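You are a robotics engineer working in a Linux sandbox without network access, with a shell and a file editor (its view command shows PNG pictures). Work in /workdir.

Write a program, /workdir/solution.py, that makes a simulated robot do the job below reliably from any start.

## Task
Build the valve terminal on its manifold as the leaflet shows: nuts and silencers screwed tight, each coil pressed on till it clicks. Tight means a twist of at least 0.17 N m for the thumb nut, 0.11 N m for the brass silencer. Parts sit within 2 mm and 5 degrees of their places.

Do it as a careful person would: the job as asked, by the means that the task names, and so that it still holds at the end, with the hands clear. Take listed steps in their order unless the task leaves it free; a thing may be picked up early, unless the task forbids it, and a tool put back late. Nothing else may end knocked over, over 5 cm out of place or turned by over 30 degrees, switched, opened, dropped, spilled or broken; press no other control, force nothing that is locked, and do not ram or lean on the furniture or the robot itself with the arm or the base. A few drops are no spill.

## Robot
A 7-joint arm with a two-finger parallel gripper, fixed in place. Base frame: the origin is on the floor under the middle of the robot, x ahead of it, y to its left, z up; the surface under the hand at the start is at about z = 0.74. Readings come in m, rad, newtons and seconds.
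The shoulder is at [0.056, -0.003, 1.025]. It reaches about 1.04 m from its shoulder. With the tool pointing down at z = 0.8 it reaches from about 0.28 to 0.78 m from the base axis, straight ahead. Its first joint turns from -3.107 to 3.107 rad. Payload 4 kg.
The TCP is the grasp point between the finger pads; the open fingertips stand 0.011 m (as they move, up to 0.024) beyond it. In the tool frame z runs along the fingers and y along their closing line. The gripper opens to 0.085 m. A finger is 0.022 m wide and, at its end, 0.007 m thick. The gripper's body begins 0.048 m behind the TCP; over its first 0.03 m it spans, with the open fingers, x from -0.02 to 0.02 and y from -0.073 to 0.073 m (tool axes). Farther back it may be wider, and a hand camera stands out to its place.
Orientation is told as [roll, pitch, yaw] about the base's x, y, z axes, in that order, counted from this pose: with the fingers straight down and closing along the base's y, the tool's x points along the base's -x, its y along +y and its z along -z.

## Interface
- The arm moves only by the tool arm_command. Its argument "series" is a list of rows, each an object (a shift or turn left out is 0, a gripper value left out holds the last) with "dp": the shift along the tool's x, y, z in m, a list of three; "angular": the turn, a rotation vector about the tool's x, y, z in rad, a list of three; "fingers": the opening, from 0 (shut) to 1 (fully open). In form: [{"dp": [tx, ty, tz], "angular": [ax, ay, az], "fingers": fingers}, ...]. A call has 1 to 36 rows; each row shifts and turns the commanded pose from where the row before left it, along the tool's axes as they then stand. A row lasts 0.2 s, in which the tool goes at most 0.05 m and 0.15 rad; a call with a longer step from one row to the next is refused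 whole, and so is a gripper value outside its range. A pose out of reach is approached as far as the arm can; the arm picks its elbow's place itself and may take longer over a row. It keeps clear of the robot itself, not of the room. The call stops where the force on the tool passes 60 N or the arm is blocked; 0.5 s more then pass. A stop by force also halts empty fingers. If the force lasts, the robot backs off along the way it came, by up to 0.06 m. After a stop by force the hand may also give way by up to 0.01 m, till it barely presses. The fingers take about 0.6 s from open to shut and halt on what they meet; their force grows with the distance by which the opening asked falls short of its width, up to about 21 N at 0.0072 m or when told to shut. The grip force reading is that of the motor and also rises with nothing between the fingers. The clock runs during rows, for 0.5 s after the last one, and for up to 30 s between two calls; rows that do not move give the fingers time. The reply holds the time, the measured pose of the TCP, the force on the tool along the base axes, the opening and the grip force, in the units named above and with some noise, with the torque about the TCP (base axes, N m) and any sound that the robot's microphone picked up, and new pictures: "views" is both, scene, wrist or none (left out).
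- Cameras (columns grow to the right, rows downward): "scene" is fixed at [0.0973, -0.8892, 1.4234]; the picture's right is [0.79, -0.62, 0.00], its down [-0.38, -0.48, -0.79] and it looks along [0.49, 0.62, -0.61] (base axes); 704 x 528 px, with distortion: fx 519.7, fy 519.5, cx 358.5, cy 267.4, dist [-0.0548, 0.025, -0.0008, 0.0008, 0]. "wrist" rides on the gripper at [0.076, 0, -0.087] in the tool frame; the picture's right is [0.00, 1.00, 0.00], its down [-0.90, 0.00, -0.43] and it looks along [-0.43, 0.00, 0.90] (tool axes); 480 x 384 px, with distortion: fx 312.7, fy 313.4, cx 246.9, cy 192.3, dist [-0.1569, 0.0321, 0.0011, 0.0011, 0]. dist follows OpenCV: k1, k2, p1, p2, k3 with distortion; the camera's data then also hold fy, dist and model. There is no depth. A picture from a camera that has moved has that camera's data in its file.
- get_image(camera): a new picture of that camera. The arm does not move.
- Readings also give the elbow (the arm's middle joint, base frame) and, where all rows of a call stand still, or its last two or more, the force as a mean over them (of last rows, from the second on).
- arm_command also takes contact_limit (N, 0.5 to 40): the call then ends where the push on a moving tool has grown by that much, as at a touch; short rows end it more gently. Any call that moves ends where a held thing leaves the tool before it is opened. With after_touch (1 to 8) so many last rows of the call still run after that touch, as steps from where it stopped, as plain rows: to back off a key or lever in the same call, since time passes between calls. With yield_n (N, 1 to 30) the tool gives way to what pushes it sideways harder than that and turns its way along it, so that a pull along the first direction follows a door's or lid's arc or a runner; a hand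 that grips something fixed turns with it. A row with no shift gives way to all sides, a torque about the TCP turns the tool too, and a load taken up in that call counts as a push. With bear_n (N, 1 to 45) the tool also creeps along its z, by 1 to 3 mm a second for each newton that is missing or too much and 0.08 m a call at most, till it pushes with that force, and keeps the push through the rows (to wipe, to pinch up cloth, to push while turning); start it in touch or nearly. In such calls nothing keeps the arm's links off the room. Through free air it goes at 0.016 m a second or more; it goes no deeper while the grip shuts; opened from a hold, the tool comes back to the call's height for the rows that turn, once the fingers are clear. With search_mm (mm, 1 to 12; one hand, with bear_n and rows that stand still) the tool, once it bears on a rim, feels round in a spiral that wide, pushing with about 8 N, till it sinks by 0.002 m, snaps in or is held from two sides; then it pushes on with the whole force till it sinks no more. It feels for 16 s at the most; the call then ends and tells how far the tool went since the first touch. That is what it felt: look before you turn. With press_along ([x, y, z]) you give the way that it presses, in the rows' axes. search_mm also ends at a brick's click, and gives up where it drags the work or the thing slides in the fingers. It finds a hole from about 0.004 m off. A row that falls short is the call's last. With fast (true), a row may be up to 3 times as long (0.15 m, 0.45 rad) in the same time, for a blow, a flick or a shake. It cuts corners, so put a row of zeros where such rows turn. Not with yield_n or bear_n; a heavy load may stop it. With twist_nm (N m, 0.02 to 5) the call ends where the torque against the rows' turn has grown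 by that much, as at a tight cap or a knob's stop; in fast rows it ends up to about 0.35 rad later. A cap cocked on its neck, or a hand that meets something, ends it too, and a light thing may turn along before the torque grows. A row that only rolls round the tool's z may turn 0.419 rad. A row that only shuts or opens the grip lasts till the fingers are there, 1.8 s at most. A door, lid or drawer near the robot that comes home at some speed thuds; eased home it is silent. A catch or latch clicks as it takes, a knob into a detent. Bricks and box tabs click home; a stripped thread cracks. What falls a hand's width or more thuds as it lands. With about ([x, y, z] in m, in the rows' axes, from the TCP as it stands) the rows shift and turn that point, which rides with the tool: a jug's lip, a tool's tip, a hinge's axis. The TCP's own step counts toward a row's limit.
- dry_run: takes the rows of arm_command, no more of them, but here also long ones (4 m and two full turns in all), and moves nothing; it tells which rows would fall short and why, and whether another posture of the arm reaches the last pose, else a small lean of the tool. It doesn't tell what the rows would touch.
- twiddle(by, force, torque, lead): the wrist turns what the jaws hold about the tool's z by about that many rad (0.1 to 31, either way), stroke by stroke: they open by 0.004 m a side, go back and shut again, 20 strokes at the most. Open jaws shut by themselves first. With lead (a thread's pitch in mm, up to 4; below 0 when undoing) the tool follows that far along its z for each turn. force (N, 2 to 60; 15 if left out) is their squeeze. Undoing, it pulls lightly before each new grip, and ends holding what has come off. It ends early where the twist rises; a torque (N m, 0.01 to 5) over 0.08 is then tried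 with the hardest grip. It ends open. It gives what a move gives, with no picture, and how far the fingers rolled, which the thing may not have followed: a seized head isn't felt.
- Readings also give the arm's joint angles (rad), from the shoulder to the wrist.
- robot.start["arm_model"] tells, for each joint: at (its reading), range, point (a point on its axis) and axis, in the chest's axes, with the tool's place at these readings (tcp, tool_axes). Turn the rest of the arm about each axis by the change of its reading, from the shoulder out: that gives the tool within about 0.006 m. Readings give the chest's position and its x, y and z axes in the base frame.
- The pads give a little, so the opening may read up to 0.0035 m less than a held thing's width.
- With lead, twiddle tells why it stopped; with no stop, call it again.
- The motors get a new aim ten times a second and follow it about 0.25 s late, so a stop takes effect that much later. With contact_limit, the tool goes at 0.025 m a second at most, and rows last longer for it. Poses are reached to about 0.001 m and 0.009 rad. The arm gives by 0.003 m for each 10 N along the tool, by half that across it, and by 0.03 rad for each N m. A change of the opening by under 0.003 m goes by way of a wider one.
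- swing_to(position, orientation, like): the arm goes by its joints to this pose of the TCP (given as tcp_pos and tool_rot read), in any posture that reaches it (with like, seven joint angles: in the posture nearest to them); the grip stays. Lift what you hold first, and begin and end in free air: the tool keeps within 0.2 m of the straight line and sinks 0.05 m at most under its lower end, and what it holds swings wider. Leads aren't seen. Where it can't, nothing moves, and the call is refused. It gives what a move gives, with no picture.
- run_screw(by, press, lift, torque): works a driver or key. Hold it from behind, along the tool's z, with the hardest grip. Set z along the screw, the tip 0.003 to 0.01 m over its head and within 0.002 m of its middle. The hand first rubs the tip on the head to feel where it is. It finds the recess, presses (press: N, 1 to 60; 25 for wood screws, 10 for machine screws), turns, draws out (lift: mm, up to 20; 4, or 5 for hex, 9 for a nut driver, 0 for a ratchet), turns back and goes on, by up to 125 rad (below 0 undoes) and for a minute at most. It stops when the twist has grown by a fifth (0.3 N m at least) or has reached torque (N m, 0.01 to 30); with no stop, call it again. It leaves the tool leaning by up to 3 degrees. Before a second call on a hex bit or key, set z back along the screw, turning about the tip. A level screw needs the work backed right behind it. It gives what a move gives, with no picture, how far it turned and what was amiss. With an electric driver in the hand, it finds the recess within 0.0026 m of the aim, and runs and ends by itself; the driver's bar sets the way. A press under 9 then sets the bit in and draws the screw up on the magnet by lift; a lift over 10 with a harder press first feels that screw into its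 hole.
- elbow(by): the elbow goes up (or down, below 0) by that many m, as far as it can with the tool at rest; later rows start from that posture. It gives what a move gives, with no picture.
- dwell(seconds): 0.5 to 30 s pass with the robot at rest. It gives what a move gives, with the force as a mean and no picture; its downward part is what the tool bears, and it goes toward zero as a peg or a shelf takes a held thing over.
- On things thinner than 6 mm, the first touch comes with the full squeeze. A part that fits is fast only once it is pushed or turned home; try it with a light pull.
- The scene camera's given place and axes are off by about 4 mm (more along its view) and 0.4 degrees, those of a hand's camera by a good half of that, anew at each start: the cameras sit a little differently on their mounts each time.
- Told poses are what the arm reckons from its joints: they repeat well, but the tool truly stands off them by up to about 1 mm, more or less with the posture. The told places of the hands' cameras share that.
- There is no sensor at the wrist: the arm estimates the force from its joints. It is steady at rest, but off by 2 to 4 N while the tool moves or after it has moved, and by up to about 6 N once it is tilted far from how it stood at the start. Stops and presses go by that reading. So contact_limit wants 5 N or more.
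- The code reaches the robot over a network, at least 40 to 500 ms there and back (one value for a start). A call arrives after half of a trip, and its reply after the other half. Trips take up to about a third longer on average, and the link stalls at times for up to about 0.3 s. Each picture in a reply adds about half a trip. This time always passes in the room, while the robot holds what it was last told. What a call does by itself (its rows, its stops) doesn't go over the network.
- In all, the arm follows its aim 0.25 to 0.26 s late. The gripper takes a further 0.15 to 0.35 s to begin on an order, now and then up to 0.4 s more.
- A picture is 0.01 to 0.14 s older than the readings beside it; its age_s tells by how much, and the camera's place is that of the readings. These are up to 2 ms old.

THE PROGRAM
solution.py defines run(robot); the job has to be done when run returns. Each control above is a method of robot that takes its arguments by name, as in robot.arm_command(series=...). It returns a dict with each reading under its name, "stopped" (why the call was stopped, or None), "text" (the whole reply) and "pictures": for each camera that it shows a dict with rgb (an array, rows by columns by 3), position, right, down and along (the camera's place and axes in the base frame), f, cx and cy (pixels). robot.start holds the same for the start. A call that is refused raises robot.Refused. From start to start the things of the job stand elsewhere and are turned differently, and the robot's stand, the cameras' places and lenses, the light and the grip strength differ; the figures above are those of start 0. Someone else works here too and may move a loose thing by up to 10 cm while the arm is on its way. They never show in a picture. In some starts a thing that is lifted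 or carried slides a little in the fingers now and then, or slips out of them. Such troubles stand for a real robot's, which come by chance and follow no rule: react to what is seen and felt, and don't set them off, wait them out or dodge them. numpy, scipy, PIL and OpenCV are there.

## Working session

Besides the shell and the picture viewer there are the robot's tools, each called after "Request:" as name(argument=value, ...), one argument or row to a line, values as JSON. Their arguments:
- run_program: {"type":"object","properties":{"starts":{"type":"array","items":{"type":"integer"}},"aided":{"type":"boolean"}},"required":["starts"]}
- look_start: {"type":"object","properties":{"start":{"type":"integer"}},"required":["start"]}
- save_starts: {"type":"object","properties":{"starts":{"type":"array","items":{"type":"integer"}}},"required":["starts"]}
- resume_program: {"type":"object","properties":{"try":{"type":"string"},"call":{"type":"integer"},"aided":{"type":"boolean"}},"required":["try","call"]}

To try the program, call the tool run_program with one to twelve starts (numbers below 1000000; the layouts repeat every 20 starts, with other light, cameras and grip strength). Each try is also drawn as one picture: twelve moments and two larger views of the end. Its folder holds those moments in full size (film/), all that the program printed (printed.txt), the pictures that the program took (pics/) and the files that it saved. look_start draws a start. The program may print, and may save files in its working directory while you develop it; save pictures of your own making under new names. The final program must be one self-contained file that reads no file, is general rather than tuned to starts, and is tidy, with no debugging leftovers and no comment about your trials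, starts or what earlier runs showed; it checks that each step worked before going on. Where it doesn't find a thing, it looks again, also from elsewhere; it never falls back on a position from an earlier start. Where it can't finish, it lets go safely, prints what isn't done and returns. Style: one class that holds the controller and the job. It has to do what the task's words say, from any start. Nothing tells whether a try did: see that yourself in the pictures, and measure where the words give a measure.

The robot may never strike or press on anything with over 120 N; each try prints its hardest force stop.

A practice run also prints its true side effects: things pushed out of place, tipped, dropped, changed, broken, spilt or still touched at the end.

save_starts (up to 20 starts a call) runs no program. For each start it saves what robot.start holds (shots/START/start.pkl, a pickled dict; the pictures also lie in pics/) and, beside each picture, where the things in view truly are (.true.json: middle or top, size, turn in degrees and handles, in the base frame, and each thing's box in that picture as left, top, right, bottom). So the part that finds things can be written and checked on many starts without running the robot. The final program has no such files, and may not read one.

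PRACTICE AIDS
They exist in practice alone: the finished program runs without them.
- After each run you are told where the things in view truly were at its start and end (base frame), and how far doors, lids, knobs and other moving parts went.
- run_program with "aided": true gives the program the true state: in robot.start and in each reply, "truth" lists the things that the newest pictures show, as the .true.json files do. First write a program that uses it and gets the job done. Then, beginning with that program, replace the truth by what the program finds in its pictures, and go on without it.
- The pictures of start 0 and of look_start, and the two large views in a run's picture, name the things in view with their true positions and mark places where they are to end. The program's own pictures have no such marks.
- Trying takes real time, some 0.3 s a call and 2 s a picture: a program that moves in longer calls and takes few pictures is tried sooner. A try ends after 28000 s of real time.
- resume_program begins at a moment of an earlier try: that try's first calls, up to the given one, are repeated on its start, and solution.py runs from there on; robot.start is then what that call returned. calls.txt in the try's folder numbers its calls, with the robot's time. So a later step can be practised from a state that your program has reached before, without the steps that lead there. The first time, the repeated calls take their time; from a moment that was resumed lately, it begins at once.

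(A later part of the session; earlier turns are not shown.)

```bash
cd /workdir && cat src/1_head.py
```

```text
"""Builds the pneumatic valve terminal on its manifold, in the order of the leaflet.

The wrist camera is calibrated on the manifold's hole pattern.  Parts are found by fitting
their shapes to the pictures, gripped where a model of the hand clears everything around
them, measured again in the fingers and fed onto their seats by touch.  A part that lies,
stands on its head or is only reached with a leaning hand is first stood on a free spot.

Lengths are in millimetres and angles in radians; a pose is a 4 x 4 matrix.
"""
from types import SimpleNamespace as Record

import cv2
import numpy as np
from numpy.lib.stride_tricks import sliding_window_view
from numpy.linalg import inv, norm
from scipy.optimize import least_squares
from scipy.spatial.transform import Rotation

X, Y, Z = np.eye(3)
PI = np.pi


# ---------------------------------------------------------------------------- geometry

def shift(x=0.0, y=0.0, z=0.0):
    pose = np.eye(4)
    pose[:3, 3] = x, y, z
    return pose


def turn(rotation_vector):
    pose = np.eye(4)
    pose[:3, :3] = cv2.Rodrigues(np.array(rotation_vector, float))[0]
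    return pose


def rotation_of(pose):
    return Rotation.from_matrix(pose[:3, :3]).as_rotvec()


def turn_onto(a, b):
    """The shortest rotation vector that takes the unit vector a to b."""
    axis = np.cross(a, b)
    return axis / max(norm(axis), 1e-12) * np.arctan2(norm(axis), a @ b)


def moved_to(pose, position):
    pose = pose.copy()
    pose[:3, 3] = position
    return pose


def apply(pose, points):
    return np.asarray(points, float) @ pose[:3, :3].T + pose[:3, 3]


def unit(vectors):
    return vectors / np.maximum(norm(vectors, axis=-1, keepdims=True), 1e-12)


def wrap(angle):
    return (angle + PI) % (2 * PI) - PI


def ramp(value, low, high):
    return np.clip((value - low) / (high - low), 0, 1)


def box(x, y, z, colour=None, rounded=False):
    """A solid block; each extent is a (from, to) pair, or one number for both ways."""
    low, high = np.array([sorted(e) if np.ndim(e) else (-e, e) for e in (x, y, z)], float).T
    return Record(pose=shift(*(low + high) / 2), half=(high - low) / 2, colour=colour,
                  rounded=rounded)


def rod(radius, z, colour=None, x=0.0, y=0.0):
    """A solid upright cylinder."""
    return box((x - radius, x + radius), (y - radius, y + radius), z, colour, rounded=True)


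def spot(radius, z, colour=None, x=0.0):
    """A hole's mouth or a round mark on a level face."""
    return rod(radius, (z - 0.02, z + 0.02), colour, x)


def placed(pose, solids):
    return [Record(**{**vars(s), "pose": pose @ s.pose}) for s in solids]


def distance(solids, points, far=60.0):
    """Signed distance from each point to the nearest solid, at most `far`."""
    flat = points.reshape(-1, 3)
    nearest = np.full(len(flat), far)
    low, high = flat.min(0) - far, flat.max(0) + far
    for s in solids:
        centre, axes = s.pose[:3, 3], s.pose[:3, :3]
        extent = np.abs(axes) @ s.half
        if (centre + extent < low).any() or (centre - extent > high).any():
            continue
        x, y, z = np.abs(axes.T @ (flat - centre).T)
        if s.rounded:
            side = np.hypot(x, y) - s.half[0]
        else:
            side = _outside(x - s.half[0], y - s.half[1])
        nearest = np.minimum(nearest, _outside(side, z - s.half[2]))
    return nearest.reshape(points.shape[:-1])


def _outside(a, b):
    return np.where((a > 0) & (b > 0), np.sqrt(a * a + b * b), np.maximum(a, b))


def trace(solids, eye, points):
    """At what share of the way to each point the ray from the eye meets a solid, and which."""
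    shares, indices = np.full(len(points), np.inf), np.full(len(points), -1)
    rays = points - eye
    for index, s in enumerate(solids):
        origin = (eye - s.pose[:3, 3]) @ s.pose[:3, :3]
        ray = s.pose[:3, :3].T @ rays.T + 1e-9
        middle, spread = -origin[:, None] / ray, s.half[:, None] / np.abs(ray)
        if s.rounded:
            square = ray[0] ** 2 + ray[1] ** 2
            middle[:2] = -(origin[:2] @ ray[:2]) / square
            inside = middle[0] ** 2 - (origin[:2] @ origin[:2] - s.half[0] ** 2) / square
            spread[:2] = np.sqrt(np.maximum(inside, 0))
        enters, leaves = (middle - spread).max(0), (middle + spread).min(0)
        hit = (enters < leaves) & (enters > 0) & (enters < shares)
        shares[hit], indices[hit] = enters[hit], index
    return shares, indices


def edges(solids, eye, spacing):
    """Points along the solids' edges and outlines as seen from the eye, with the edges' ways."""
    points, ways = [], []
    for s in solids:
        half, lines = s.half + 0.01, []
        if s.rounded:
            angles = np.linspace(0, 2 * PI, max(14, int(6 * half[0] / spacing)), endpoint=False)
            ring = np.c_[np.cos(angles), np.sin(angles), 0 * angles]
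            for z in (-half[2], half[2]) if half[2] > 0.5 else (half[2] * np.sign(
                    (eye - s.pose[:3, 3]) @ s.pose[:3, 2]),):
                points.append(apply(s.pose, ring * half + z * Z))
                ways.append(ring[:, [1, 0, 2]] * (-1, 1, 1) @ s.pose[:3, :3].T)
            x, y, _ = (eye - s.pose[:3, 3]) @ s.pose[:3, :3]
            spread = np.arccos(min(half[0] / max(np.hypot(x, y), 1e-6), 1))
            lines = [(np.array([np.cos(a), np.sin(a), 0]), 2)
                     for a in np.arctan2(y, x) + np.array([spread, -spread])]
        else:
            lines = [(np.roll((0, a, b), k), k) for k in range(3) for a in (-1, 1) for b in (-1, 1)]
        for middle, k in lines:
            count = min(int(2 * half[k] / spacing), 24)
            ticks = (2 * np.arange(count) + 1 - count) / max(count, 1)
            points.append(apply(s.pose, (middle + np.outer(ticks, np.eye(3)[k])) * half))
            ways.append(np.broadcast_to(s.pose[:3, k], (count, 3)))
    return np.concatenate(points), np.concatenate(ways)


def skin(solids, spacing):
    """Points spread over the surfaces of the solids."""
    points = []
    for s in solids:
        ticks = [np.linspace(-1, 1, int(2 * h / spacing) + 2) for h in s.half]
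        grid = np.stack(np.meshgrid(*ticks), -1).reshape(-1, 3)
        grid = grid[np.abs(grid).max(1) == 1]
        if s.rounded:
            grid[:, :2] = unit(grid[:, :2]) * np.abs(grid[:, :2]).max(1, keepdims=True)
        points.append(apply(s.pose, grid * s.half))
    return np.concatenate(points)


# ---------------------------------------------------------------------------- the robot

DOWN = turn(PI * Y)
SHOULDER = np.array([60.0, 0.0, 1025.0])
UPPER_ARM, FOREARM, HAND_LENGTH = 420.8, 314.3, 309.5
REACH = 724.0
FULLY_OPEN = 85.0
CAMERA_AT = np.array([76.0, 0.0, -87.0])
CAMERA_SIGHT = unit(np.array([-0.31, 0.0, 0.95]))
ROW_SHIFT, ROW_TURN, ROWS_PER_CALL = 46.0, 0.145, 36


def fingertip(opening):
    """How far the fingertips stand beyond the TCP."""
    return np.sqrt(57.15 ** 2 - (opening / 2 - 5.5) ** 2) - 32.4


def finger_solids(opening):
    pad, tip = opening / 2, fingertip(opening)
    solids = []
    for side in (-1, 1):
        solids += [box(11, (side * pad, side * (pad + 7)), (tip - 38, tip)),
                   box(8, (side * (pad + 7), side * (pad + 13.5)), (tip - 38, tip - 6.5)),
                   box(14, (side * pad, side * (pad + 20)), (tip - 45, tip - 38)),
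                   box(18, (side * pad, side * (pad + 33)), (tip - 56, tip - 45)),
                   box(20, (0, side * min(pad + 43, 74)), (-50, tip - 56))]
    return solids


HAND_BODY = [box(20, 74, (-100, -50)), rod(40, (-200, -100)), rod(48, (-350, -200)),
             box((-57, -30), 22, (-121, -83)), box((37, 100), 16, (-125, -82)),
             box((37, 81), 50, (-168, -136))]


# ---------------------------------------------------------------------------- the parts
# A part's frame lies in the middle of its foot, with z up and x along its length.

def valve_shape(colour):
    return [box(31.8, 10.8, (0, 26), colour), rod(3.6, (26, 46), x=19), spot(3, 26, "yellow", -26)]


SHAPES = {
    "seal plate": [box(31.9, 10.9, (0, 4), "green")]
    + [spot(2.8, z, x=x) for x in (-23, -11, 0, 11, 23) for z in (0, 4)],
    "blue valve": valve_shape("blue"),
    "red valve": valve_shape("red"),
    "blanking block": [box(31.85, 10.9, (0, 26), "dark")],
    "clamp bar": [box(120.8, 8.85, (0, 8), "yellow")]
    + [spot(3.5, z, x=x) for x in (-110, 110) for z in (0, 8)],
    "thumb nut": [rod(11.8, (6, 18), "knurl"), rod(6.8, (0, 6), "knurl"),
                  spot(3.1, 18, "hole"), spot(3.3, 0, "hole")],
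    "solenoid coil": [rod(10.7, (0, 14.5), "dark"), rod(10.8, (14.5, 20), "yellow"),
                      rod(10.65, (20, 27), "dark"), rod(4.1, (27, 31))],
    "brass silencer": [rod(10, (17, 42), "brown"), rod(10.3, (8, 17)), rod(5, (0, 8))],
}
NEEDED = {"seal plate": 5, "clamp bar": 1, "blue valve": 2, "red valve": 2, "brass silencer": 2,
          "solenoid coil": 4, "blanking block": 1, "thumb nut": 2}
FLAT_PARTS = ("seal plate", "clamp bar")
GOOD_MATCH = 0.68
FAIR_MATCH = {kind: 0.5 for kind in NEEDED}
SKINS = {kind: skin(shape, 4.0) for kind, shape in SHAPES.items()}
MIDDLES = {kind: (points.min(0) + points.max(0)) / 2 for kind, points in SKINS.items()}

# Each colour as log(red / green) + j log(blue / green) against the bench, with its spread of hue.
HUES = {"green": (-0.73 - 0.5j, 0.3), "blue": (-0.42 + 0.53j, 0.35), "red": (0.95 - 0.1j, 0.3),
        "yellow": (0.15 - 0.85j, 0.16), "brown": (0.32 - 0.48j, 0.13)}


def is_round(kind):
    return SHAPES[kind][0].rounded


def middle_of(part):
    return apply(part.pose, MIDDLES[part.kind])


def rest_attitudes(kind):
    """The ways a part may rest."""
    def spun(tilt, count, span=2 * PI):
        return [turn(k * span / count * Z) @ turn(tilt) for k in range(count)]

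    if is_round(kind):
        return [np.eye(4), turn(PI * Y)] + spun(PI / 2 * Y, 16) + spun(PI / 4 * Y, 10)
    if "valve" in kind:
        return spun(0 * X, 24)
    return spun(0 * X, 48 if kind == "clamp bar" else 12, PI)


def look_alikes(part):
    """Other poses in which the part's main body would take about the same room."""
    if part.kind in FLAT_PARTS:
        turns = []
    elif is_round(part.kind):
        turns = [turn(PI * Y)]
    elif part.kind == "blanking block":
        turns = [turn(PI / 2 * X)]
    else:
        turns = [turn(a * PI * Z) @ turn(b * PI / 2 * X) for a in (0, 1) for b in range(4)][1:]
    heights = {"thumb nut": (9, 12), "solenoid coil": (13.5,), "brass silencer": (25,)}
    poses = [part.pose @ shift(z=z) @ t @ shift(z=-z)
             for t in turns for z in heights.get(part.kind, (13,))]
    return [pose for pose in poses if pose[2, 2] > -0.7 or is_round(part.kind)]


# ---------------------------------------------------------------------------- the station
# The station's frame lies in the middle of the manifold's top face, with x towards the
# fittings at its back and y towards valve place 1.

TABLE_HEIGHT = 740.0
TABLE, BOARD = -34.0, -26.0
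PLACES = (76, 38, 0, -38, -76)
VALVE_ORDER = ("blue valve", "red valve", "blanking block", "blue valve", "red valve")
AIR_HOLES = np.array([(x, y, 0.0) for y in PLACES for x in (-11, 0, 11)])
STUDS = ((-10, 110), (-10, -110))
PORTS = ((18, 148), (18, -148))
MANIFOLD = ([box(57, 178, (TABLE, BOARD), "ground"), box(38, 130, (BOARD, 0)),
             box(38, (130, 166), (BOARD, 0), "dark"), box(38, (-166, -130), (BOARD, 0), "dark"),
             box((38, 56), 90, (-21, -9), "blue")]
            + [box((x - 2.5, x + 2.5), (y - 2.5, y + 2.5), (0, 12))
               for y in PLACES for x in (-23, 23)]
            + [rod(4, (BOARD, BOARD + 1), x=x, y=y) for x in (-48, 48) for y in (-170, 170)]
            + [rod(3.5, (0, 48), x=x, y=y) for x, y in STUDS])
NEIGHBOURS = [box((-110, 170), (-900, -470), (TABLE, 0), "mixed"),
              box((70, 170), (-900, -480), (TABLE, 90), "mixed")]

# The leaflet in its own frame, the rack in that of its seal plates and the board in the bar's.
LEAFLET = [box((0, 3), 207.5, (0, 300), "mixed")]
LEAFLET_POSE = shift(205, 0, TABLE) @ turn(0.524 * Y)
LEAFLET_ROOM = [box((-6, 90), 216, (0, 305), "mixed")]
RACK = [box(40, 106, (-16, -8), "dark"), box(17, 104, (-8, -0.5))]
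FITTINGS_BOARD = ([box(125, (-158, 22), (-18, -10), "ground")]
                  + [box((x - 4, x + 4), 17, (-10, -0.5)) for x in (-70, 70)]
                  + [rod(10, (-10, -2), x=x, y=-77) for x in (-80, -35)])
```

```bash
cd /workdir && cat src/2_arm.py
```

```text
class ValveTerminalJob:
    """The arm's controller, its eyes and the assembly job."""

    def __init__(self, robot):
        self.robot = robot
        self._note(robot.start)
        self.aim = self.tool.copy()
        self.mount = np.eye(4)
        self.white = None
        self.station = None
        self.fixtures = {}
        self.parts = []
        self.held = None

    # ------------------------------------------------------------------------ moving

    def _note(self, reply):
        self.reply = reply
        attitude = turn(Rotation.from_euler("xyz", reply["tool_rot"]).as_rotvec()) @ DOWN
        self.tool = moved_to(attitude, 1000 * np.array(reply["tcp_pos"]))
        self.opening = float(np.clip(1000 * reply["width"], 0, FULLY_OPEN))
        return reply

    def _follow(self, poses, opening=None, **options):
        """Sends one row for each pose; False if the arm was stopped on the way."""
        for first in range(0, len(poses), ROWS_PER_CALL):
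            rows = []
            for pose in poses[first:first + ROWS_PER_CALL]:
                step = inv(self.aim) @ pose
                rows.append({"dp": (step[:3, 3] / 1000).tolist(),
                             "angular": rotation_of(step).tolist()})
                self.aim = pose
            if opening is not None:
                rows[0]["fingers"] = opening / FULLY_OPEN
            if self._note(self.robot.arm_command(series=rows, **options))["stopped"]:
                self.aim = self.tool.copy()
                return False
        lag = inv(self.aim) @ self.tool
        if norm(self.reply["contact_force"]) < 4:
            gain = 1.0 if norm(lag[:3, 3]) > 3 or norm(rotation_of(lag)) > 0.02 else 0.4
            self.aim = self.aim @ shift(*gain * lag[:3, 3]) @ turn(gain * rotation_of(lag))
        return True

    @staticmethod
    def _wrist(tool):
        """The wrist's distance from the shoulder, its bend and its roll, with the elbow up."""
        wrist = apply(tool, -HAND_LENGTH * Z) - SHOULDER
        span = norm(wrist)
        along = wrist / span
        above = unit(Z - along * along[2])
        forward = min((span ** 2 + UPPER_ARM ** 2 - FOREARM ** 2) / (2 * span), UPPER_ARM)
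        elbow = forward * along + np.sqrt(UPPER_ARM ** 2 - forward ** 2) * above
        forearm = unit(wrist - elbow)
        hinge = unit(np.cross(forearm, tool[:3, 2]))
        return (span, np.arccos(forearm @ tool[:3, 2]),
                np.arctan2(hinge @ tool[:3, 0], -hinge @ tool[:3, 1]))

    def _reaches(self, tool):
        span, bend, roll = self._wrist(tool)
        return 250 < span <= REACH and 0.2 < bend < 1.98 and abs(roll) < 2.85

    @staticmethod
    def _within_reach(tool):
        """The pose, drawn in level towards the robot as far as the arm's length asks."""
        wrist = apply(tool, -HAND_LENGTH * Z) - SHOULDER
        excess = norm(wrist[:2]) - np.sqrt(max(REACH ** 2 - wrist[2] ** 2, 0))
        return shift(*-max(excess, 0) * unit(wrist[:2])) @ tool

    @staticmethod
    def _lean_and_yaw(tool):
        lean = turn_onto(-Z, tool[:3, 2])
        level = turn(-lean) @ tool
        return lean, np.arctan2(-level[0, 1], level[1, 1])

    def _line(self, start, goal, stride=ROW_SHIFT):
        """Poses along a straight line, turning the way round that the wrist's roll allows."""
        (lean0, yaw0), (lean1, yaw1) = self._lean_and_yaw(start), self._lean_and_yaw(goal)
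        travel = goal[:3, 3] - start[:3, 3]

        def between(share, spin):
            attitude = turn(lean0 + share * (lean1 - lean0)) @ turn((yaw0 + share * spin) * Z)
            return moved_to(attitude @ DOWN, start[:3, 3] + share * travel)

        spin = wrap(yaw1 - yaw0)
        if abs(spin) > 0.05 or norm(travel[:2]) > 20:
            rolls = [self._wrist(between(s, spin))[2] for s in np.linspace(0, 1, 9)]
            roll = np.unwrap([self.reply["joint angles"][6]] + rolls)[-1]
            spin -= roll - wrap(roll)
        count = int(max(norm(travel) / stride, (abs(spin) + norm(lean1 - lean0)) / ROW_TURN)) + 1
        return [between(k / count, spin) for k in range(1, count + 1)]

    def _slide(self, goal, stride=ROW_SHIFT, **options):
        return self._follow(self._line(self.aim, goal, stride), **options)

    def _obstacles(self, without=None):
        solids = [s for group in self.fixtures.values() for s in group]
        for part in self.parts:
            if part is not without and part is not self.held:
                solids += placed(part.pose, SHAPES[part.kind])
        return solids

    def _hand_points(self, opening, spacing=5.0):
        return np.concatenate([skin(finger_solids(opening), spacing), skin(HAND_BODY, 14)])

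    def _travel(self, goal, opening=None, **options):
        """Goes to a pose: straight if that is free, else over the top, else round the front."""
        points = self._hand_points(max(self.opening, opening or 0), 11)
        if self.held:
            points = np.vstack([points, skin(placed(self.held.grip, SHAPES[self.held.kind]), 11)])
        solids = self._obstacles()

        def room(pose):
            return distance(solids, apply(pose, points), 15.0).min()

        def raised(pose, height, back=0.0):
            inwards = -back * unit(pose[:2, 3])
            return self._within_reach(shift(*inwards, max(height - pose[2, 3], 0)) @ pose)

        def rows(corners):
            poses = [self.aim]
            for corner in corners:
                if norm(corner - poses[-1]) > 1e-6 or corner is goal:
                    poses += [self._within_reach(p) for p in self._line(poses[-1], corner, 42)]
            return poses

        needed = min(14.0, room(self.aim) - 0.5, room(goal) - 0.5)
        routes = [[goal]]
        for height, back in ((90, 0), (165, 0), (165, 100), (220, 200)):
            height += TABLE_HEIGHT
            routes.append([raised(self.aim, height), raised(self.aim, height, back),
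                           raised(goal, height, back), raised(goal, height), goal])
        for corners in routes:
            poses = rows(corners)
            halfway = [(a + b) / 2 for a, b in zip(poses, poses[1:])]
            if all(room(p) >= needed for p in poses[1:-1] + halfway):
                break
        path = [poses[0]]
        for pose in poses[1:]:
            far = norm(pose[:3, 3] - path[-1][:3, 3]) > ROW_SHIFT
            path += self._line(path[-1], pose) if far else [pose]
        return self._follow(path[1:], opening, **options)

    def _raise_elbow(self):
        if abs(self.reply["joint angles"][2]) > 0.6 and abs(self._wrist(self.tool)[2]) < 2.6:
            self._note(self.robot.elbow(by=0.3))

    # ------------------------------------------------------------------------ seeing

    def _view(self, picture, on_wrist=True):
        told = np.eye(4)
        u, _, v = np.linalg.svd(np.array([picture[k] for k in ("right", "down", "along")]).T)
        told[:3, :3], told[:3, 3] = u @ v, 1000 * np.array(picture["position"])
        lens = np.array([[picture["f"], 0, picture["cx"]],
                         [0, picture.get("fy", picture["f"]), picture["cy"]], [0, 0, 1]])
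        return Record(rgb=np.asarray(picture["rgb"]), told=told, lens=lens, tool=self.tool,
                      pose=told @ self.mount if on_wrist else told, opening=self.opening,
                      dist=np.array(picture.get("dist", np.zeros(5)), float), on_wrist=on_wrist)

    def _snap(self):
        """A wrist picture with the arm at rest."""
        self._note(self.robot.dwell(seconds=0.5))
        return self._view(self.robot.get_image(camera="wrist")["pictures"]["wrist"])

    @staticmethod
    def _project(view, points, pose=None):
        pose = view.pose if pose is None else pose
        local = (points - pose[:3, 3]) @ pose[:3, :3]
        x, y = np.moveaxis(local[..., :2] / np.maximum(local[..., 2:], 1.0), -1, 0)
        r2 = np.minimum(x * x + y * y, 2.0)
        k1, k2, p1, p2, k3 = view.dist
        radial = 1 + r2 * (k1 + r2 * (k2 + r2 * k3))
        bent = np.stack([x * (radial + 2 * p1 * y + 2 * p2 * x) + p2 * r2,
                         y * (radial + 2 * p2 * x + 2 * p1 * y) + p1 * r2], -1)
        return np.clip(bent * np.diag(view.lens)[:2] + view.lens[:2, 2], -3000, 3000)

    @staticmethod
    def _at_height(view, pixels, height):
        """Where the rays through the pixels meet a level plane."""
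        flat = cv2.undistortPoints(np.array(pixels, float).reshape(-1, 1, 2), view.lens, view.dist)
        rays = np.c_[flat[:, 0], np.ones(len(flat))] @ view.pose[:3, :3].T
        return view.pose[:3, 3] + rays * (height - view.pose[2, 3]) / np.minimum(rays[:, 2:], -0.05)

    def _look(self, target, span, unlike=(), yaws=None, leans=(0.0, 0.3, 0.55, 0.8)):
        """Looks at a point from about `span` away, from another side than the views `unlike`."""
        outwards = unit(np.r_[target[:2] - SHOULDER[:2], 0])
        roll_now = self.reply["joint angles"][6]
        solids, points = self._obstacles(), self._hand_points(FULLY_OPEN, 11)
        if yaws is None:
            yaws = self._lean_and_yaw(self.aim)[1] + np.arange(16) * PI / 8
        options = []
        for yaw in yaws:
            for lean in leans:
                attitude = turn(lean * np.cross(outwards, Z)) @ turn(yaw * Z) @ DOWN
                sight = apply(attitude, CAMERA_SIGHT)
                alike = max([sight @ unit(target - v.pose[:3, 3]) for v in unlike], default=0)
                for extra in (0, 30, 70):
                    eye = target - (span + extra) * sight
                    tool = moved_to(attitude, eye - apply(attitude, CAMERA_AT))
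                    if self._reaches(tool):
                        cost = (0.4 * abs(self._wrist(tool)[2] - roll_now) + lean + extra / 50
                                + 4 * (1 + sight[2]) + 3 * ramp(alike, 0.87, 1.0))
                        options.append((cost, tool, eye))
        options.sort(key=lambda option: option[0])
        around = target + 13 * np.array([X, -X, Y, -Y])
        exposed = around[distance(solids, around) > 0]
        best = None
        for cost, tool, eye in options:
            if best and cost > best[0]:
                break
            if distance(solids, apply(tool, points), 15.0).min() < 15:
                continue
            if len(exposed):
                rays = exposed[:, None] + np.linspace(0.08, 0.9, 40)[:, None] * (eye - exposed)[:, None]
                cost += 3 * np.mean(distance(solids, rays, 1.0).min(1) < 0)
            if not best or cost < best[0]:
                best = cost, tool
        if not best:
            return None
        self._travel(best[1], None if self.held else FULLY_OPEN)
        self._raise_elbow()
        return self._snap()

    # ------------------------------------------------------------------------ the manifold

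    @staticmethod
    def _dark_dots(view):
        """Centres of small round dark spots on a bright ground."""
        grey = cv2.cvtColor(view.rgb, cv2.COLOR_RGB2GRAY).astype(np.float32)
        disc = cv2.getStructuringElement(cv2.MORPH_ELLIPSE, (19, 19))
        ground = cv2.morphologyEx(grey, cv2.MORPH_CLOSE, disc)
        depth = 1 - grey / np.maximum(ground, 1)
        mask = (depth > 0.5) & (ground > 0.45 * np.median(grey))
        _, labels, stats, _ = cv2.connectedComponentsWithStats(mask.astype(np.uint8))
        dots = []
        for label, (_, _, w, h, area) in enumerate(stats):
            if 5 <= area <= 200 and area > 0.55 * w * h and max(w, h) <= 2 * min(w, h):
                rows, cols = np.nonzero(cv2.dilate((labels == label).astype(np.uint8), None))
                weights = ramp(depth[rows, cols], 0.15, 0.7)
                dots.append(np.average(np.c_[cols, rows], axis=0, weights=weights))
        return np.array(dots).reshape(-1, 2)

    def _match_manifold(self, view):
        """The station's pose from the pattern of air holes and the two ports, or None."""
        dots = self._dark_dots(view)
        if len(dots) < 10:
            return None
        dots = self._at_height(view, dots, TABLE_HEIGHT - TABLE)
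        grey = cv2.GaussianBlur(view.rgb.mean(2).astype(np.float32), (0, 0), 1.5)
        ports = np.array([(side * x, y, 0) for side in (1, -1) for x, y in PORTS])
        best = 9.0, None
        for a, b in np.argwhere(np.abs(norm(dots[:, None] - dots, axis=2) - 152) < 5):
            across = dots[a] - dots[b]
            pose = shift(*(dots[a] + dots[b]) / 2) @ turn(np.arctan2(-across[0], across[1]) * Z)
            misses = norm(apply(pose, AIR_HOLES)[:, None] - dots, axis=2).min(1)
            shade = self._sample(grey, self._project(view, apply(pose, ports))) + 1
            score = np.exp(-(misses / 2.5) ** 2).sum() + 2 * np.clip(
                np.log(shade[2:] / shade[:2]), -0.7, 0.7).sum()
            if score > best[0]:
                best = score, pose
        return best[1]

    @staticmethod
    def _sample(image, pixels):
        grid = pixels.reshape(len(pixels), -1, 2).astype(np.float32)
        values = cv2.remap(image, grid, None, cv2.INTER_LINEAR, borderMode=cv2.BORDER_REPLICATE)
        return values.reshape(pixels.shape[:-1] + image.shape[2:])

    def _calibrate(self, views):
        """Fits the station's pose and the camera's true mount; tells the holes' mean miss."""
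        dots = [self._dark_dots(view) for view in views]

        def poses(p):
            return shift(*p[:3]) @ turn(p[3] * Z), shift(*p[4:7]) @ turn(p[7:])

        def predicted(p):
            station, mount = poses(p)
            return [self._project(v, apply(station, AIR_HOLES), v.told @ mount) for v in views]

        p = np.r_[self.station[:3, 3], rotation_of(self.station)[2],
                  self.mount[:3, 3], rotation_of(self.mount)]
        for gate in (12.0, 5.0, 2.5):
            matches = []
            for holes, found in zip(predicted(p), dots):
                offsets = np.r_[found, [(-99, -99)]][None] - holes[:, None]
                trials = offsets.reshape(-1, 2)
                trials = np.r_[[(0, 0)], trials[norm(trials, axis=1) < gate]]
                misses = norm(offsets[None] - trials[:, None, None], axis=3)
                misses = misses[np.minimum(misses.min(2), 3).sum(1).argmin()]
                seen = misses.min(1) < 2.5
                matches.append((seen, found[misses.argmin(1)[seen]]))

            def residuals(p):
                errors = [(holes[seen] - found).ravel()
                          for holes, (seen, found) in zip(predicted(p), matches)]
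                priors = np.r_[(p[2] - TABLE_HEIGHT + TABLE) / 1.0, p[4:7] / 3, p[7:] / 0.004]
                return np.concatenate(errors + [priors])

            fit = least_squares(residuals, p, loss="soft_l1", x_scale="jac")
            p = fit.x
        self.station, self.mount = poses(p)
        for view in views:
            view.pose = view.told @ self.mount
        return np.sqrt(np.mean(fit.fun[:-7] ** 2)) if len(fit.fun) > 7 + 16 * len(views) else np.inf

    def _station_hints(self):
        """Where to look for the manifold: by the green seal plates, then all along the bench."""
        view = self._view(self.robot.start["pictures"]["scene"], on_wrist=False)
        rgb = view.rgb / np.median(view.rgb, axis=(0, 1))
        rows, cols = np.nonzero(rgb[..., 1] > 1.4 * rgb[..., [0, 2]].max(2) + 0.05)
        hints = []
        if len(rows):
            green = self._at_height(view, np.c_[cols, rows][::len(rows) // 600 + 1], TABLE_HEIGHT + 20)
            close = norm(green[:, None] - green, axis=2) < 110
            rack = green[close[close.sum(1).argmax()]].mean(0)
            hints.append(rack - 120 * unit(np.r_[rack[:2], 0]))
        return hints + [np.array([560 * np.cos(a), 560 * np.sin(a), TABLE_HEIGHT])
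                        for a in (0, 0.4, -0.4, 0.8, -0.8, 1.2, -1.2)]

    def _find_station(self):
        for hint in self._station_hints():
            yaw = np.arctan2(hint[1], hint[0]) + PI
            first = self._look(hint, 350, yaws=yaw + np.array([PI / 2, -PI / 2]))
            self.station = first and self._match_manifold(first)
            if self.station is None:
                continue
            self.fixtures = {"table": [box(2000, 2000, (0, TABLE_HEIGHT))],
                             "manifold": placed(self.station, MANIFOLD),
                             "neighbours": placed(self.station, NEIGHBOURS),
                             "leaflet": placed(self.station @ shift(-15) @ LEAFLET_POSE,
                                               [box((0, 40), 260, (0, 310))])}
            side = np.sign(self.reply["joint angles"][6])
            views = [first]
            for spin, lean in ((0.75, 0.55), (0.5, 0.0), (0.0, 0.0), (-0.5, 0.0)):
                views.append(self._look(self.station[:3, 3], 200, leans=(lean,),
                                        yaws=yaw + side * spin * PI * np.array([1, 0.8])))
            views = [view for view in views if view]
            if len(views) > 2 and self._calibrate(views) < 0.8:
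                self.fixtures["manifold"] = placed(self.station, MANIFOLD)
                return views
        return None
```

```bash
cd /workdir && cat src/3_parts.py
```

```text
    # ------------------------------------------------------------------------ finding parts

    def _prepare(self, view):
        """Adds to a view its colour maps and its field of edges (as doubled angles)."""
        if hasattr(view, "maps"):
            return
        view.smooth = cv2.GaussianBlur((view.rgb / self.white).astype(np.float32), (0, 0), 0.7)
        logs = np.log(view.smooth + 0.06)
        chroma = logs[..., 0] - logs[..., 1] + 1j * (logs[..., 2] - logs[..., 1])
        view.maps = {}
        for colour, (hue, spread) in HUES.items():
            ratio = chroma / hue
            view.maps[colour] = (ramp(ratio.real, 0.25, 0.65) * ramp(
                np.abs(np.angle(ratio)), spread + 0.08, spread)).astype(np.float32)
        view.maps["dark"] = (ramp(view.smooth.max(2), 0.78, 0.36)
                             * ramp(np.abs(chroma), 0.45, 0.25)).astype(np.float32)
        grey = logs.mean(2)
        filled = cv2.morphologyEx(grey, cv2.MORPH_CLOSE, np.ones((15, 15)))
        view.maps["hole"] = ramp(filled - grey, 0.12, 0.5)
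        slopes = [cv2.Sobel(logs, -1, *order, scale=1 / 8) for order in ((1, 0), (0, 1))]
        field = ((slopes[0] + 1j * slopes[1]) ** 2).sum(2)
        field, strength = np.dstack([field.real, field.imag]), np.abs(field)[..., None]
        view.edges = field / (strength + 0.02 ** 2 + 5 * np.median(strength))
        view.sharp_edges = field / (strength + 0.1 ** 2)
        view.stripes = cv2.GaussianBlur(view.sharp_edges, (0, 0), 1.5)
        view.wide_edges = cv2.GaussianBlur(view.edges, (0, 0), 1.2)
        view.hand = placed(view.tool, finger_solids(view.opening)) if view.on_wrist else []

    def _in_frame(self, view, points, margin=3):
        pixels = self._project(view, points)
        return ((pixels > margin) & (pixels < np.array(view.rgb.shape[1::-1]) - margin)).all(-1)

    def _outline(self, shape, pose, view, others=(), spacing=1.6):
        """The shape's edge points that show in a view, and the colours on their two sides."""
        solids, eye = placed(pose, shape), view.pose[:3, 3]
        points, ways = edges(solids, eye, spacing)
        own = trace(solids, eye, points)[0] > 1 - 0.4 / norm(pose[:3, 3] - eye)
        points, ways = points[own], ways[own]
        shown = self._in_frame(view, points) & (trace(others, eye, points)[0] > 0.99)
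        across = unit(np.cross(ways, points - eye))[shown]
        points = points[shown]
        beside = points + np.array([-0.7, 0.7, -2.0, 2.0])[:, None, None] * across
        palette = np.array([s.colour or "metal" for s in solids] + [""])
        sides = palette[trace(solids, eye, beside.reshape(-1, 3))[1]].reshape(4, -1)
        crowded = (sides[0] == sides[1]) & (sides[2] != sides[3])
        maps = dict(view.maps)
        if "knurl" in palette and abs(pose[:3, 2] @ unit(pose[:3, 3] - eye)) < 0.62:
            u, v = unit(np.diff(self._project(view, apply(pose, [0 * Z, 18 * Z])), axis=0)[0])
            maps["knurl"] = ramp(view.stripes @ np.float32([v * v - u * u, -2 * u * v]), 0.05, 0.4)
        return Record(points=points, across=across, sides=sides[:2], crowded=crowded, share=shown.mean(),
                      maps={colour: maps[colour] for colour in set(sides[:2].ravel()) & set(maps)})

    def _match(self, view, outline, moves=None):
        """How well edges and colours bear an outline out, as it is or for each move.

        Gives the mean (0 to 1) and the sum of what each point has over chance.
        """
        pixels = self._project(view, outline.points)
        normals = unit(self._project(view, outline.points + outline.across) - pixels)
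        if moves is None:
            field, pixels = view.edges, pixels[:, None]
        else:
            field, pixels = view.wide_edges, self._project(view, outline.points[:, None] + moves)
        doubled = np.c_[normals[:, 0] ** 2 - normals[:, 1] ** 2, 2 * normals.prod(1)]
        edge_match = np.einsum("nok,nk->o", self._sample(field, pixels), doubled) / len(pixels)
        colour_match, count = 0.0, 0
        for colour, shades in outline.maps.items():
            for side, sign in ((0, -1), (1, 1)):
                inside = outline.sides[side] == colour
                rim = inside & (outline.sides[1 - side] != colour)
                for chosen, way in ((inside, 1), (rim, -1)):
                    if chosen.any():
                        beside = pixels[chosen] + way * sign * 1.8 * normals[chosen, None]
                        colour_match += way * self._sample(shades, beside).sum(0)
                count += inside.sum()
        weight = min(count / 24, 0.5)
        return ((1 - weight) * edge_match + weight * colour_match / max(count, 1),
                len(pixels) * (edge_match - 0.3) + colour_match - 0.4 * count)

    def _edge_offsets(self, view, outline, reach):
        """How far across each outline point the pictured edge lies, and how sure that is."""
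        ticks = np.arange(-reach - 1.2, reach + 1.3, 0.3)
        pixels = self._project(view, outline.points[:, None] + ticks[:, None] * outline.across[:, None])
        shades = self._sample(view.smooth, pixels)
        steps = norm(shades[:, 4:] - shades[:, :-4], axis=2)
        rim = outline.sides[0] != outline.sides[1]
        agreement = np.zeros_like(steps)
        for colour, shades in outline.maps.items():
            sign = 1.0 * (outline.sides[1] == colour) - (outline.sides[0] == colour)
            shade = self._sample(shades, pixels)
            agreement += sign[:, None] * (shade[:, 4:] - shade[:, :-4])
        coloured = rim & np.isin(outline.sides, list(outline.maps)).any(0)
        ticks, rows = ticks[3:-3], np.arange(len(steps))
        left, centre, right = steps[:, :-2], steps[:, 1:-1], steps[:, 2:]
        worth = centre / (centre + 0.08) * (centre >= np.maximum(left, right))
        worth *= np.where(coloured[:, None], 0.3 + 1.2 * ramp(agreement[:, 1:-1], 0, 0.4), 0.8)
        best = (worth * np.exp(-0.5 * (ticks / reach) ** 2)).argmax(1)
        left, centre, right = left[rows, best], centre[rows, best], right[rows, best]
        offsets = ticks[best] + 0.15 * (right - left) / np.maximum(2 * centre - left - right, 1e-6)
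        return offsets, worth[rows, best] ** 2 * ~outline.crowded

    def _fit(self, kind, pose, views, others, slack, reaches=(4.0, 2.5, 1.5, 1.0), axes=np.eye(3)):
        """Moves a pose till the shape's edges lie on those in the views.

        `slack` says how far the middle may shift along `axes` and the part turn about them.
        """
        centre = apply(pose, MIDDLES[kind])
        stiffness, moved = np.diag(np.array(slack, float) ** -2), np.zeros(6)
        for reach in reaches:
            rows, offsets, weights = [], [], []
            for view in views:
                outline = self._outline(SHAPES[kind], pose, view, others + view.hand)
                if len(outline.points):
                    found, sure = self._edge_offsets(view, outline, reach)
                    rows.append(np.c_[outline.across @ axes,
                                      np.cross(outline.points - centre, outline.across) @ axes])
                    offsets.append(found)
                    weights.append(sure * (250 / norm(centre - view.pose[:3, 3])) ** 2)
            if not rows:
                break
            rows, offsets, weights = map(np.concatenate, (rows, offsets, weights))
            step = np.zeros(6)
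            for width in (reach, 0.5 * reach, 0.35 * reach, 0.35 * reach):
                weighted = rows.T * weights / (1 + ((offsets - rows @ step) / width) ** 2)
                step = np.linalg.solve(weighted @ rows + stiffness,
                                       weighted @ offsets - stiffness @ moved)
            moved += step
            pose = shift(*centre + axes @ step[:3]) @ turn(axes @ step[3:]) @ shift(*-centre) @ pose
            centre = centre + axes @ step[:3]
        return pose

    def _judge(self, kind, pose, views, others):
        """A part at this pose: its mean match, its summed evidence and how much of it shows."""
        part = Record(kind=kind, pose=pose, match=0.0, merit=0.0, shown=0.0, built=False)
        for view in views:
            outline = self._outline(SHAPES[kind], pose, view, others + view.hand)
            if outline.share > 0.3:
                (match,), (merit,) = self._match(view, outline)
                part.merit += merit
                part.match += outline.share * match
                part.shown += outline.share
        part.match /= max(part.shown, 1e-6)
        return part

    def _views_of(self, point, views):
        """The few nearest views that have a point in their frame and clear of the fingers."""
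        views = [v for v in views if self._in_frame(v, point) and norm(point - v.pose[:3, 3]) < 440
                 and trace(v.hand, v.pose[:3, 3], point[None])[1][0] < 0]
        return sorted(views, key=lambda v: norm(point - v.pose[:3, 3])
                      - 80 * self._in_frame(v, point, 30))[:3]

    def _around(self, point, without=None):
        """The solids that may hide or touch a part at this point."""
        return [s for s in self._obstacles(without)
                if norm(s.pose[:3, 3] - point) < norm(s.half) + 130]

    def _measure(self, kind, pose, views, others):
        """Fits a resting part; it is taken to be square on its support unless a tilt fits better."""
        up, middle, level = pose[2, :3], MIDDLES[kind], None
        if is_round(kind) and abs(up[2]) < 0.7:
            square = unit(up * (1, 1, 0))
        else:
            square = np.eye(3)[np.abs(up).argmax()] * np.sign(up[np.abs(up).argmax()])
        if up @ square > np.cos(0.4):
            level = pose @ shift(*middle) @ turn(turn_onto(square, up)) @ shift(*-middle)
            level = self._fit(kind, level, views, others, (8, 8, 3, 1e-4, 1e-4, 0.3))
            lowest = apply(level, SKINS[kind])[:, 2].min()
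            drop = min(self.station[2, 3] + np.array([TABLE, BOARD]) - lowest, key=abs)
            if abs(drop) < 4:
                level = self._fit(kind, shift(z=drop) @ level, views, others,
                                  (3, 3, 1e-3, 1e-4, 1e-4, 0.1), (1.5, 1.0))
            level = self._judge(kind, level, views, others)
            if level.match > 0.8 or kind in FLAT_PARTS and level.match > GOOD_MATCH:
                return level
        tilted = self._fit(kind, pose, views, others, (8, 8, 3, 0.15, 0.15, 0.3), (4, 3, 2, 1.5, 1))
        tilted = self._judge(kind, tilted, views, others)
        if level and level.match > tilted.match - 0.03 - 0.04 * is_round(kind):
            return level
        return tilted

    def _cover(self, view, solids):
        """A map that is 0 where the solids show in a view and 1 elsewhere."""
        free = np.ones(view.rgb.shape[:2], np.float32)
        for s in solids:
            points = skin([s], 15)
            points = points[(points - view.pose[:3, 3]) @ view.pose[:3, 2] > 20]
            if len(points) and self._in_frame(view, points, -40).any():
                hull = cv2.convexHull(np.int32(self._project(view, points).round()))
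                cv2.fillConvexPoly(free, hull, 0)
        return cv2.erode(free, np.ones((5, 5)))

    def _seeds(self, view, kind):
        """Pixels about which the view shows something of this kind that isn't known yet."""
        colours = {s.colour for s in SHAPES[kind][:2]} & set(view.maps)
        known = [s for s in self._obstacles()
                 if s.colour in colours | {"mixed"} or (not colours and s.colour != "ground")]
        free = self._cover(view, known + view.hand)
        pixels_per_mm = 0.9 * view.lens[0, 0] / (view.pose[2, 3] - TABLE_HEIGHT)
        if colours:
            size = max(0.3 * SHAPES[kind][0].half[0], 6) * pixels_per_mm
            marks = sum(view.maps[colour] for colour in colours) * free
            heat, least = cv2.GaussianBlur(marks, (0, 0), size), 2.2 * pixels_per_mm / size
        else:
            size, field = 4 * pixels_per_mm, view.sharp_edges * free[..., None]
            heat = (cv2.GaussianBlur(norm(field, axis=2), (0, 0), size)
                    - 0.85 * norm(cv2.GaussianBlur(field, (0, 0), size), axis=2))
            least = 0.28
        heat += np.linspace(0, 0.01, heat.size).reshape(heat.shape)
        peaks = cv2.dilate(heat, np.ones((int(2.5 * size + 8) | 1,) * 2))
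        rows, cols = np.nonzero((heat >= peaks) & (heat > least))
        return [(heat[row, col], np.array([col, row])) for row, col in zip(rows, cols)]

    def _on_bench(self, point):
        x, y, _ = apply(inv(self.station), point)
        return -340 < x < 400 and -475 < y < 520 and norm(point[:2]) > 230

    def _best_move(self, kind, pose, moves, views):
        """The pose after that one of the moves which the views bear out best, and its match."""
        total, shown = -norm(moves, axis=1) / 1000, 0.0
        for view in views:
            outline = self._outline(SHAPES[kind], pose, view, view.hand, 2.5)
            if outline.share > 0.5:
                total = total + outline.share * self._match(view, outline, moves)[0]
                shown += outline.share
        return shift(*moves[total.argmax()]) @ pose, total.max() / max(shown, 0.8)

    def _identify(self, kind, view, pixel, views):
        """The part of this kind that best explains what shows about a pixel, or None."""
        eye, ground = view.pose[:3, 3], self._at_height(view, pixel, TABLE_HEIGHT)[0]
        others, rise = self._around(ground), MIDDLES[kind][2]
        share = trace(others, eye - rise * Z, ground[None] - rise * Z)[0][0]
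        middle = eye + min(share, 1.0) * (ground - eye)
        views, length = self._views_of(middle, views), SHAPES[kind][0].half[0]
        ticks = np.linspace(-1, 1, 13) * (8.5 if is_round(kind) else 13)
        grid = np.stack(np.meshgrid(ticks, ticks, [0]), -1).reshape(-1, 3)
        trials = []
        for attitude in rest_attitudes(kind):
            centred = attitude @ shift(*-MIDDLES[kind])
            height = middle[2] - rise - apply(centred, SKINS[kind])[:, 2].min()
            pose = shift(*self._at_height(view, pixel, height)[0]) @ centred
            pose, match = self._best_move(kind, pose, grid, [view])
            trials.append((match + 0.1 * (attitude[2, 2] > 0.99), pose))
        trials.sort(key=lambda trial: -trial[0])
        found = []
        for match, pose in trials[:4]:
            if match > max(0.36, trials[0][0] - 0.15):
                for _ in range(1 if is_round(kind) else 2):
                    pose = self._fit(kind, pose, [view], others, (8, 8, 1, 0.005, 0.005, 0.3), (4, 2))
                    sight = eye - apply(pose, MIDDLES[kind])
                    rises = np.arange(-9, 24, 1.5)[:, None] * sight / sight[2]
                    pose = self._best_move(kind, pose, rises, views)[0]
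                    if not is_round(kind):
                        along = np.arange(-0.6 * length, 0.6 * length, 1.5)[:, None] * pose[:3, 0]
                        pose = self._best_move(kind, pose, along, views)[0]
                found.append(self._measure(kind, pose, views, others))
        if found and max(part.match for part in found) > 0.4:
            best = max(found, key=lambda part: part.merit)
            found += [self._measure(kind, pose, views, others) for pose in look_alikes(best)]
        found = [part for part in found if self._rests(part, others)]
        return max(found, key=lambda part: part.merit + 6 * part.shown * (part.pose[2, 2] > 0.99),
                   default=None)

    @staticmethod
    def _rests(part, others):
        """Whether a part is borne by something and sunk into nothing."""
        gaps = distance(others, apply(part.pose, SKINS[part.kind]))
        return part.shown > 0.5 and -5 < gaps.min() < 23

    def _discover(self, kind, views):
        """Adds the parts of a kind that the views show and that weren't known."""
        seeds = []
        for view in views:
            for heat, pixel in self._seeds(view, kind):
                point = self._at_height(view, pixel, TABLE_HEIGHT + 14)[0]
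                span = norm(point - view.pose[:3, 3])
                if self._on_bench(point) and span < 420:
                    clear = self._in_frame(view, point, 35) * (pixel[1] < 230)
                    seeds.append(Record(view=view, pixel=pixel, point=point,
                                        rank=heat * (1 + clear) / span))
        seeds.sort(key=lambda seed: -seed.rank)
        while seeds:
            group, best = [s for s in seeds if norm(s.point - seeds[0].point) < 16], None
            for seed in group[:3]:
                part = self._identify(kind, seed.view, seed.pixel, views)
                if part and (not best or part.match > best.match):
                    best = part
                if not best or not 0.35 < best.match < GOOD_MATCH:
                    break
            seeds = [s for s in seeds if norm(s.point - group[0].point) >= 16]
            if best and best.match > FAIR_MATCH[kind]:
                self.parts.append(best)
                solids = placed(best.pose, SHAPES[kind])
                seeds = [s for s in seeds if distance(solids, np.linspace(
                    s.point, 0.85 * s.point + 0.15 * s.view.pose[:3, 3], 15)).min() > 6]

    def _forget(self, part):
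        self.parts = [other for other in self.parts if other is not part]

    def _recheck(self, views):
        """Measures the loose parts in the views again and forgets those that are gone."""
        for part in [p for p in self.parts if not p.built and p is not self.held]:
            seeing = self._views_of(middle_of(part), views)
            others = self._around(middle_of(part), part)
            if self._judge(part.kind, part.pose, seeing, others).shown > 0.7:
                fresh = self._measure(part.kind, part.pose, seeing, others)
                if fresh.match < FAIR_MATCH[part.kind]:
                    self._forget(part)
                elif fresh.shown > 1.3 or norm(middle_of(fresh) - middle_of(part)) > 4:
                    part.pose, part.match = fresh.pose, fresh.match

    def _observe(self, views):
        self._recheck(views)
        for kind in NEEDED:
            self._discover(kind, views)

    def _locate_leaflet(self, views):
        """Slides and turns the leaflet's outline to where the views show most of it."""
        def pose_at(x, y, yaw):
            return self.station @ shift(x, y) @ moved_to(turn(yaw * Z) @ LEAFLET_POSE, LEAFLET_POSE[:3, 3])

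        sheet = np.concatenate([np.linspace((0, -207.5, 0), (0, 207.5, 0), 60)] + [
            np.linspace((0, y, 5), (0, y, 295), 60) for y in (-207.5, 207.5)])
        ways = np.repeat([Y, Z, Z], 60, axis=0)

        def support(place):
            pose, total = pose_at(*place), 0.0
            points = apply(pose, sheet)
            for view in views:
                pixels = self._project(view, points)
                along = unit(self._project(view, points + ways @ pose[:3, :3].T) - pixels)
                doubled = np.c_[along[:, 1] ** 2 - along[:, 0] ** 2, -2 * along.prod(1)]
                agreement = (self._sample(view.wide_edges, pixels) * doubled).sum(1)
                total += agreement[self._in_frame(view, points)].sum()
            return total

        place = np.zeros(3)
        for _ in range(2):
            place = max((np.r_[x, place[1], yaw] for x in np.arange(-30, 31, 2.5)
                         for yaw in np.arange(-0.09, 0.091, 0.015)), key=support)
            place = max((np.r_[place[0], y, place[2]] for y in np.arange(-120, 121, 2.0)), key=support)
        self.fixtures["leaflet"] = placed(pose_at(*place), LEAFLET_ROOM)
        return pose_at(*place)

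    def _take_stock(self, views, scene):
        """Maps the fixtures and the loose parts from the first round of views."""
        self._locate_leaflet(views + [scene])
        self._discover("seal plate", views)
        seals = [p.pose for p in self.parts if p.pose[2, 3] > TABLE_HEIGHT + 12]
        if len(seals) > 1:
            seals.sort(key=lambda pose: pose[:3, 3] @ self.station[:3, 1])
            row = seals[-1][:3, 3] - seals[0][:3, 3]
            rack = shift(*(seals[0][:3, 3] + row / 2)) @ turn(np.arctan2(-row[0], row[1]) * Z)
            self.fixtures["rack"] = placed(rack, RACK)
        self._discover("clamp bar", views)
        for bar in (p.pose for p in self.parts if p.kind == "clamp bar"):
            length = bar[:3, 0] * np.sign(bar[:3, 0] @ self.station[:3, 0])
            board = shift(*bar[:2, 3], TABLE_HEIGHT + 18) @ turn(np.arctan2(length[1], length[0]) * Z)
            self.fixtures["board"] = placed(board, FITTINGS_BOARD)
        for kind in list(NEEDED)[2:]:
            self._discover(kind, views)
```

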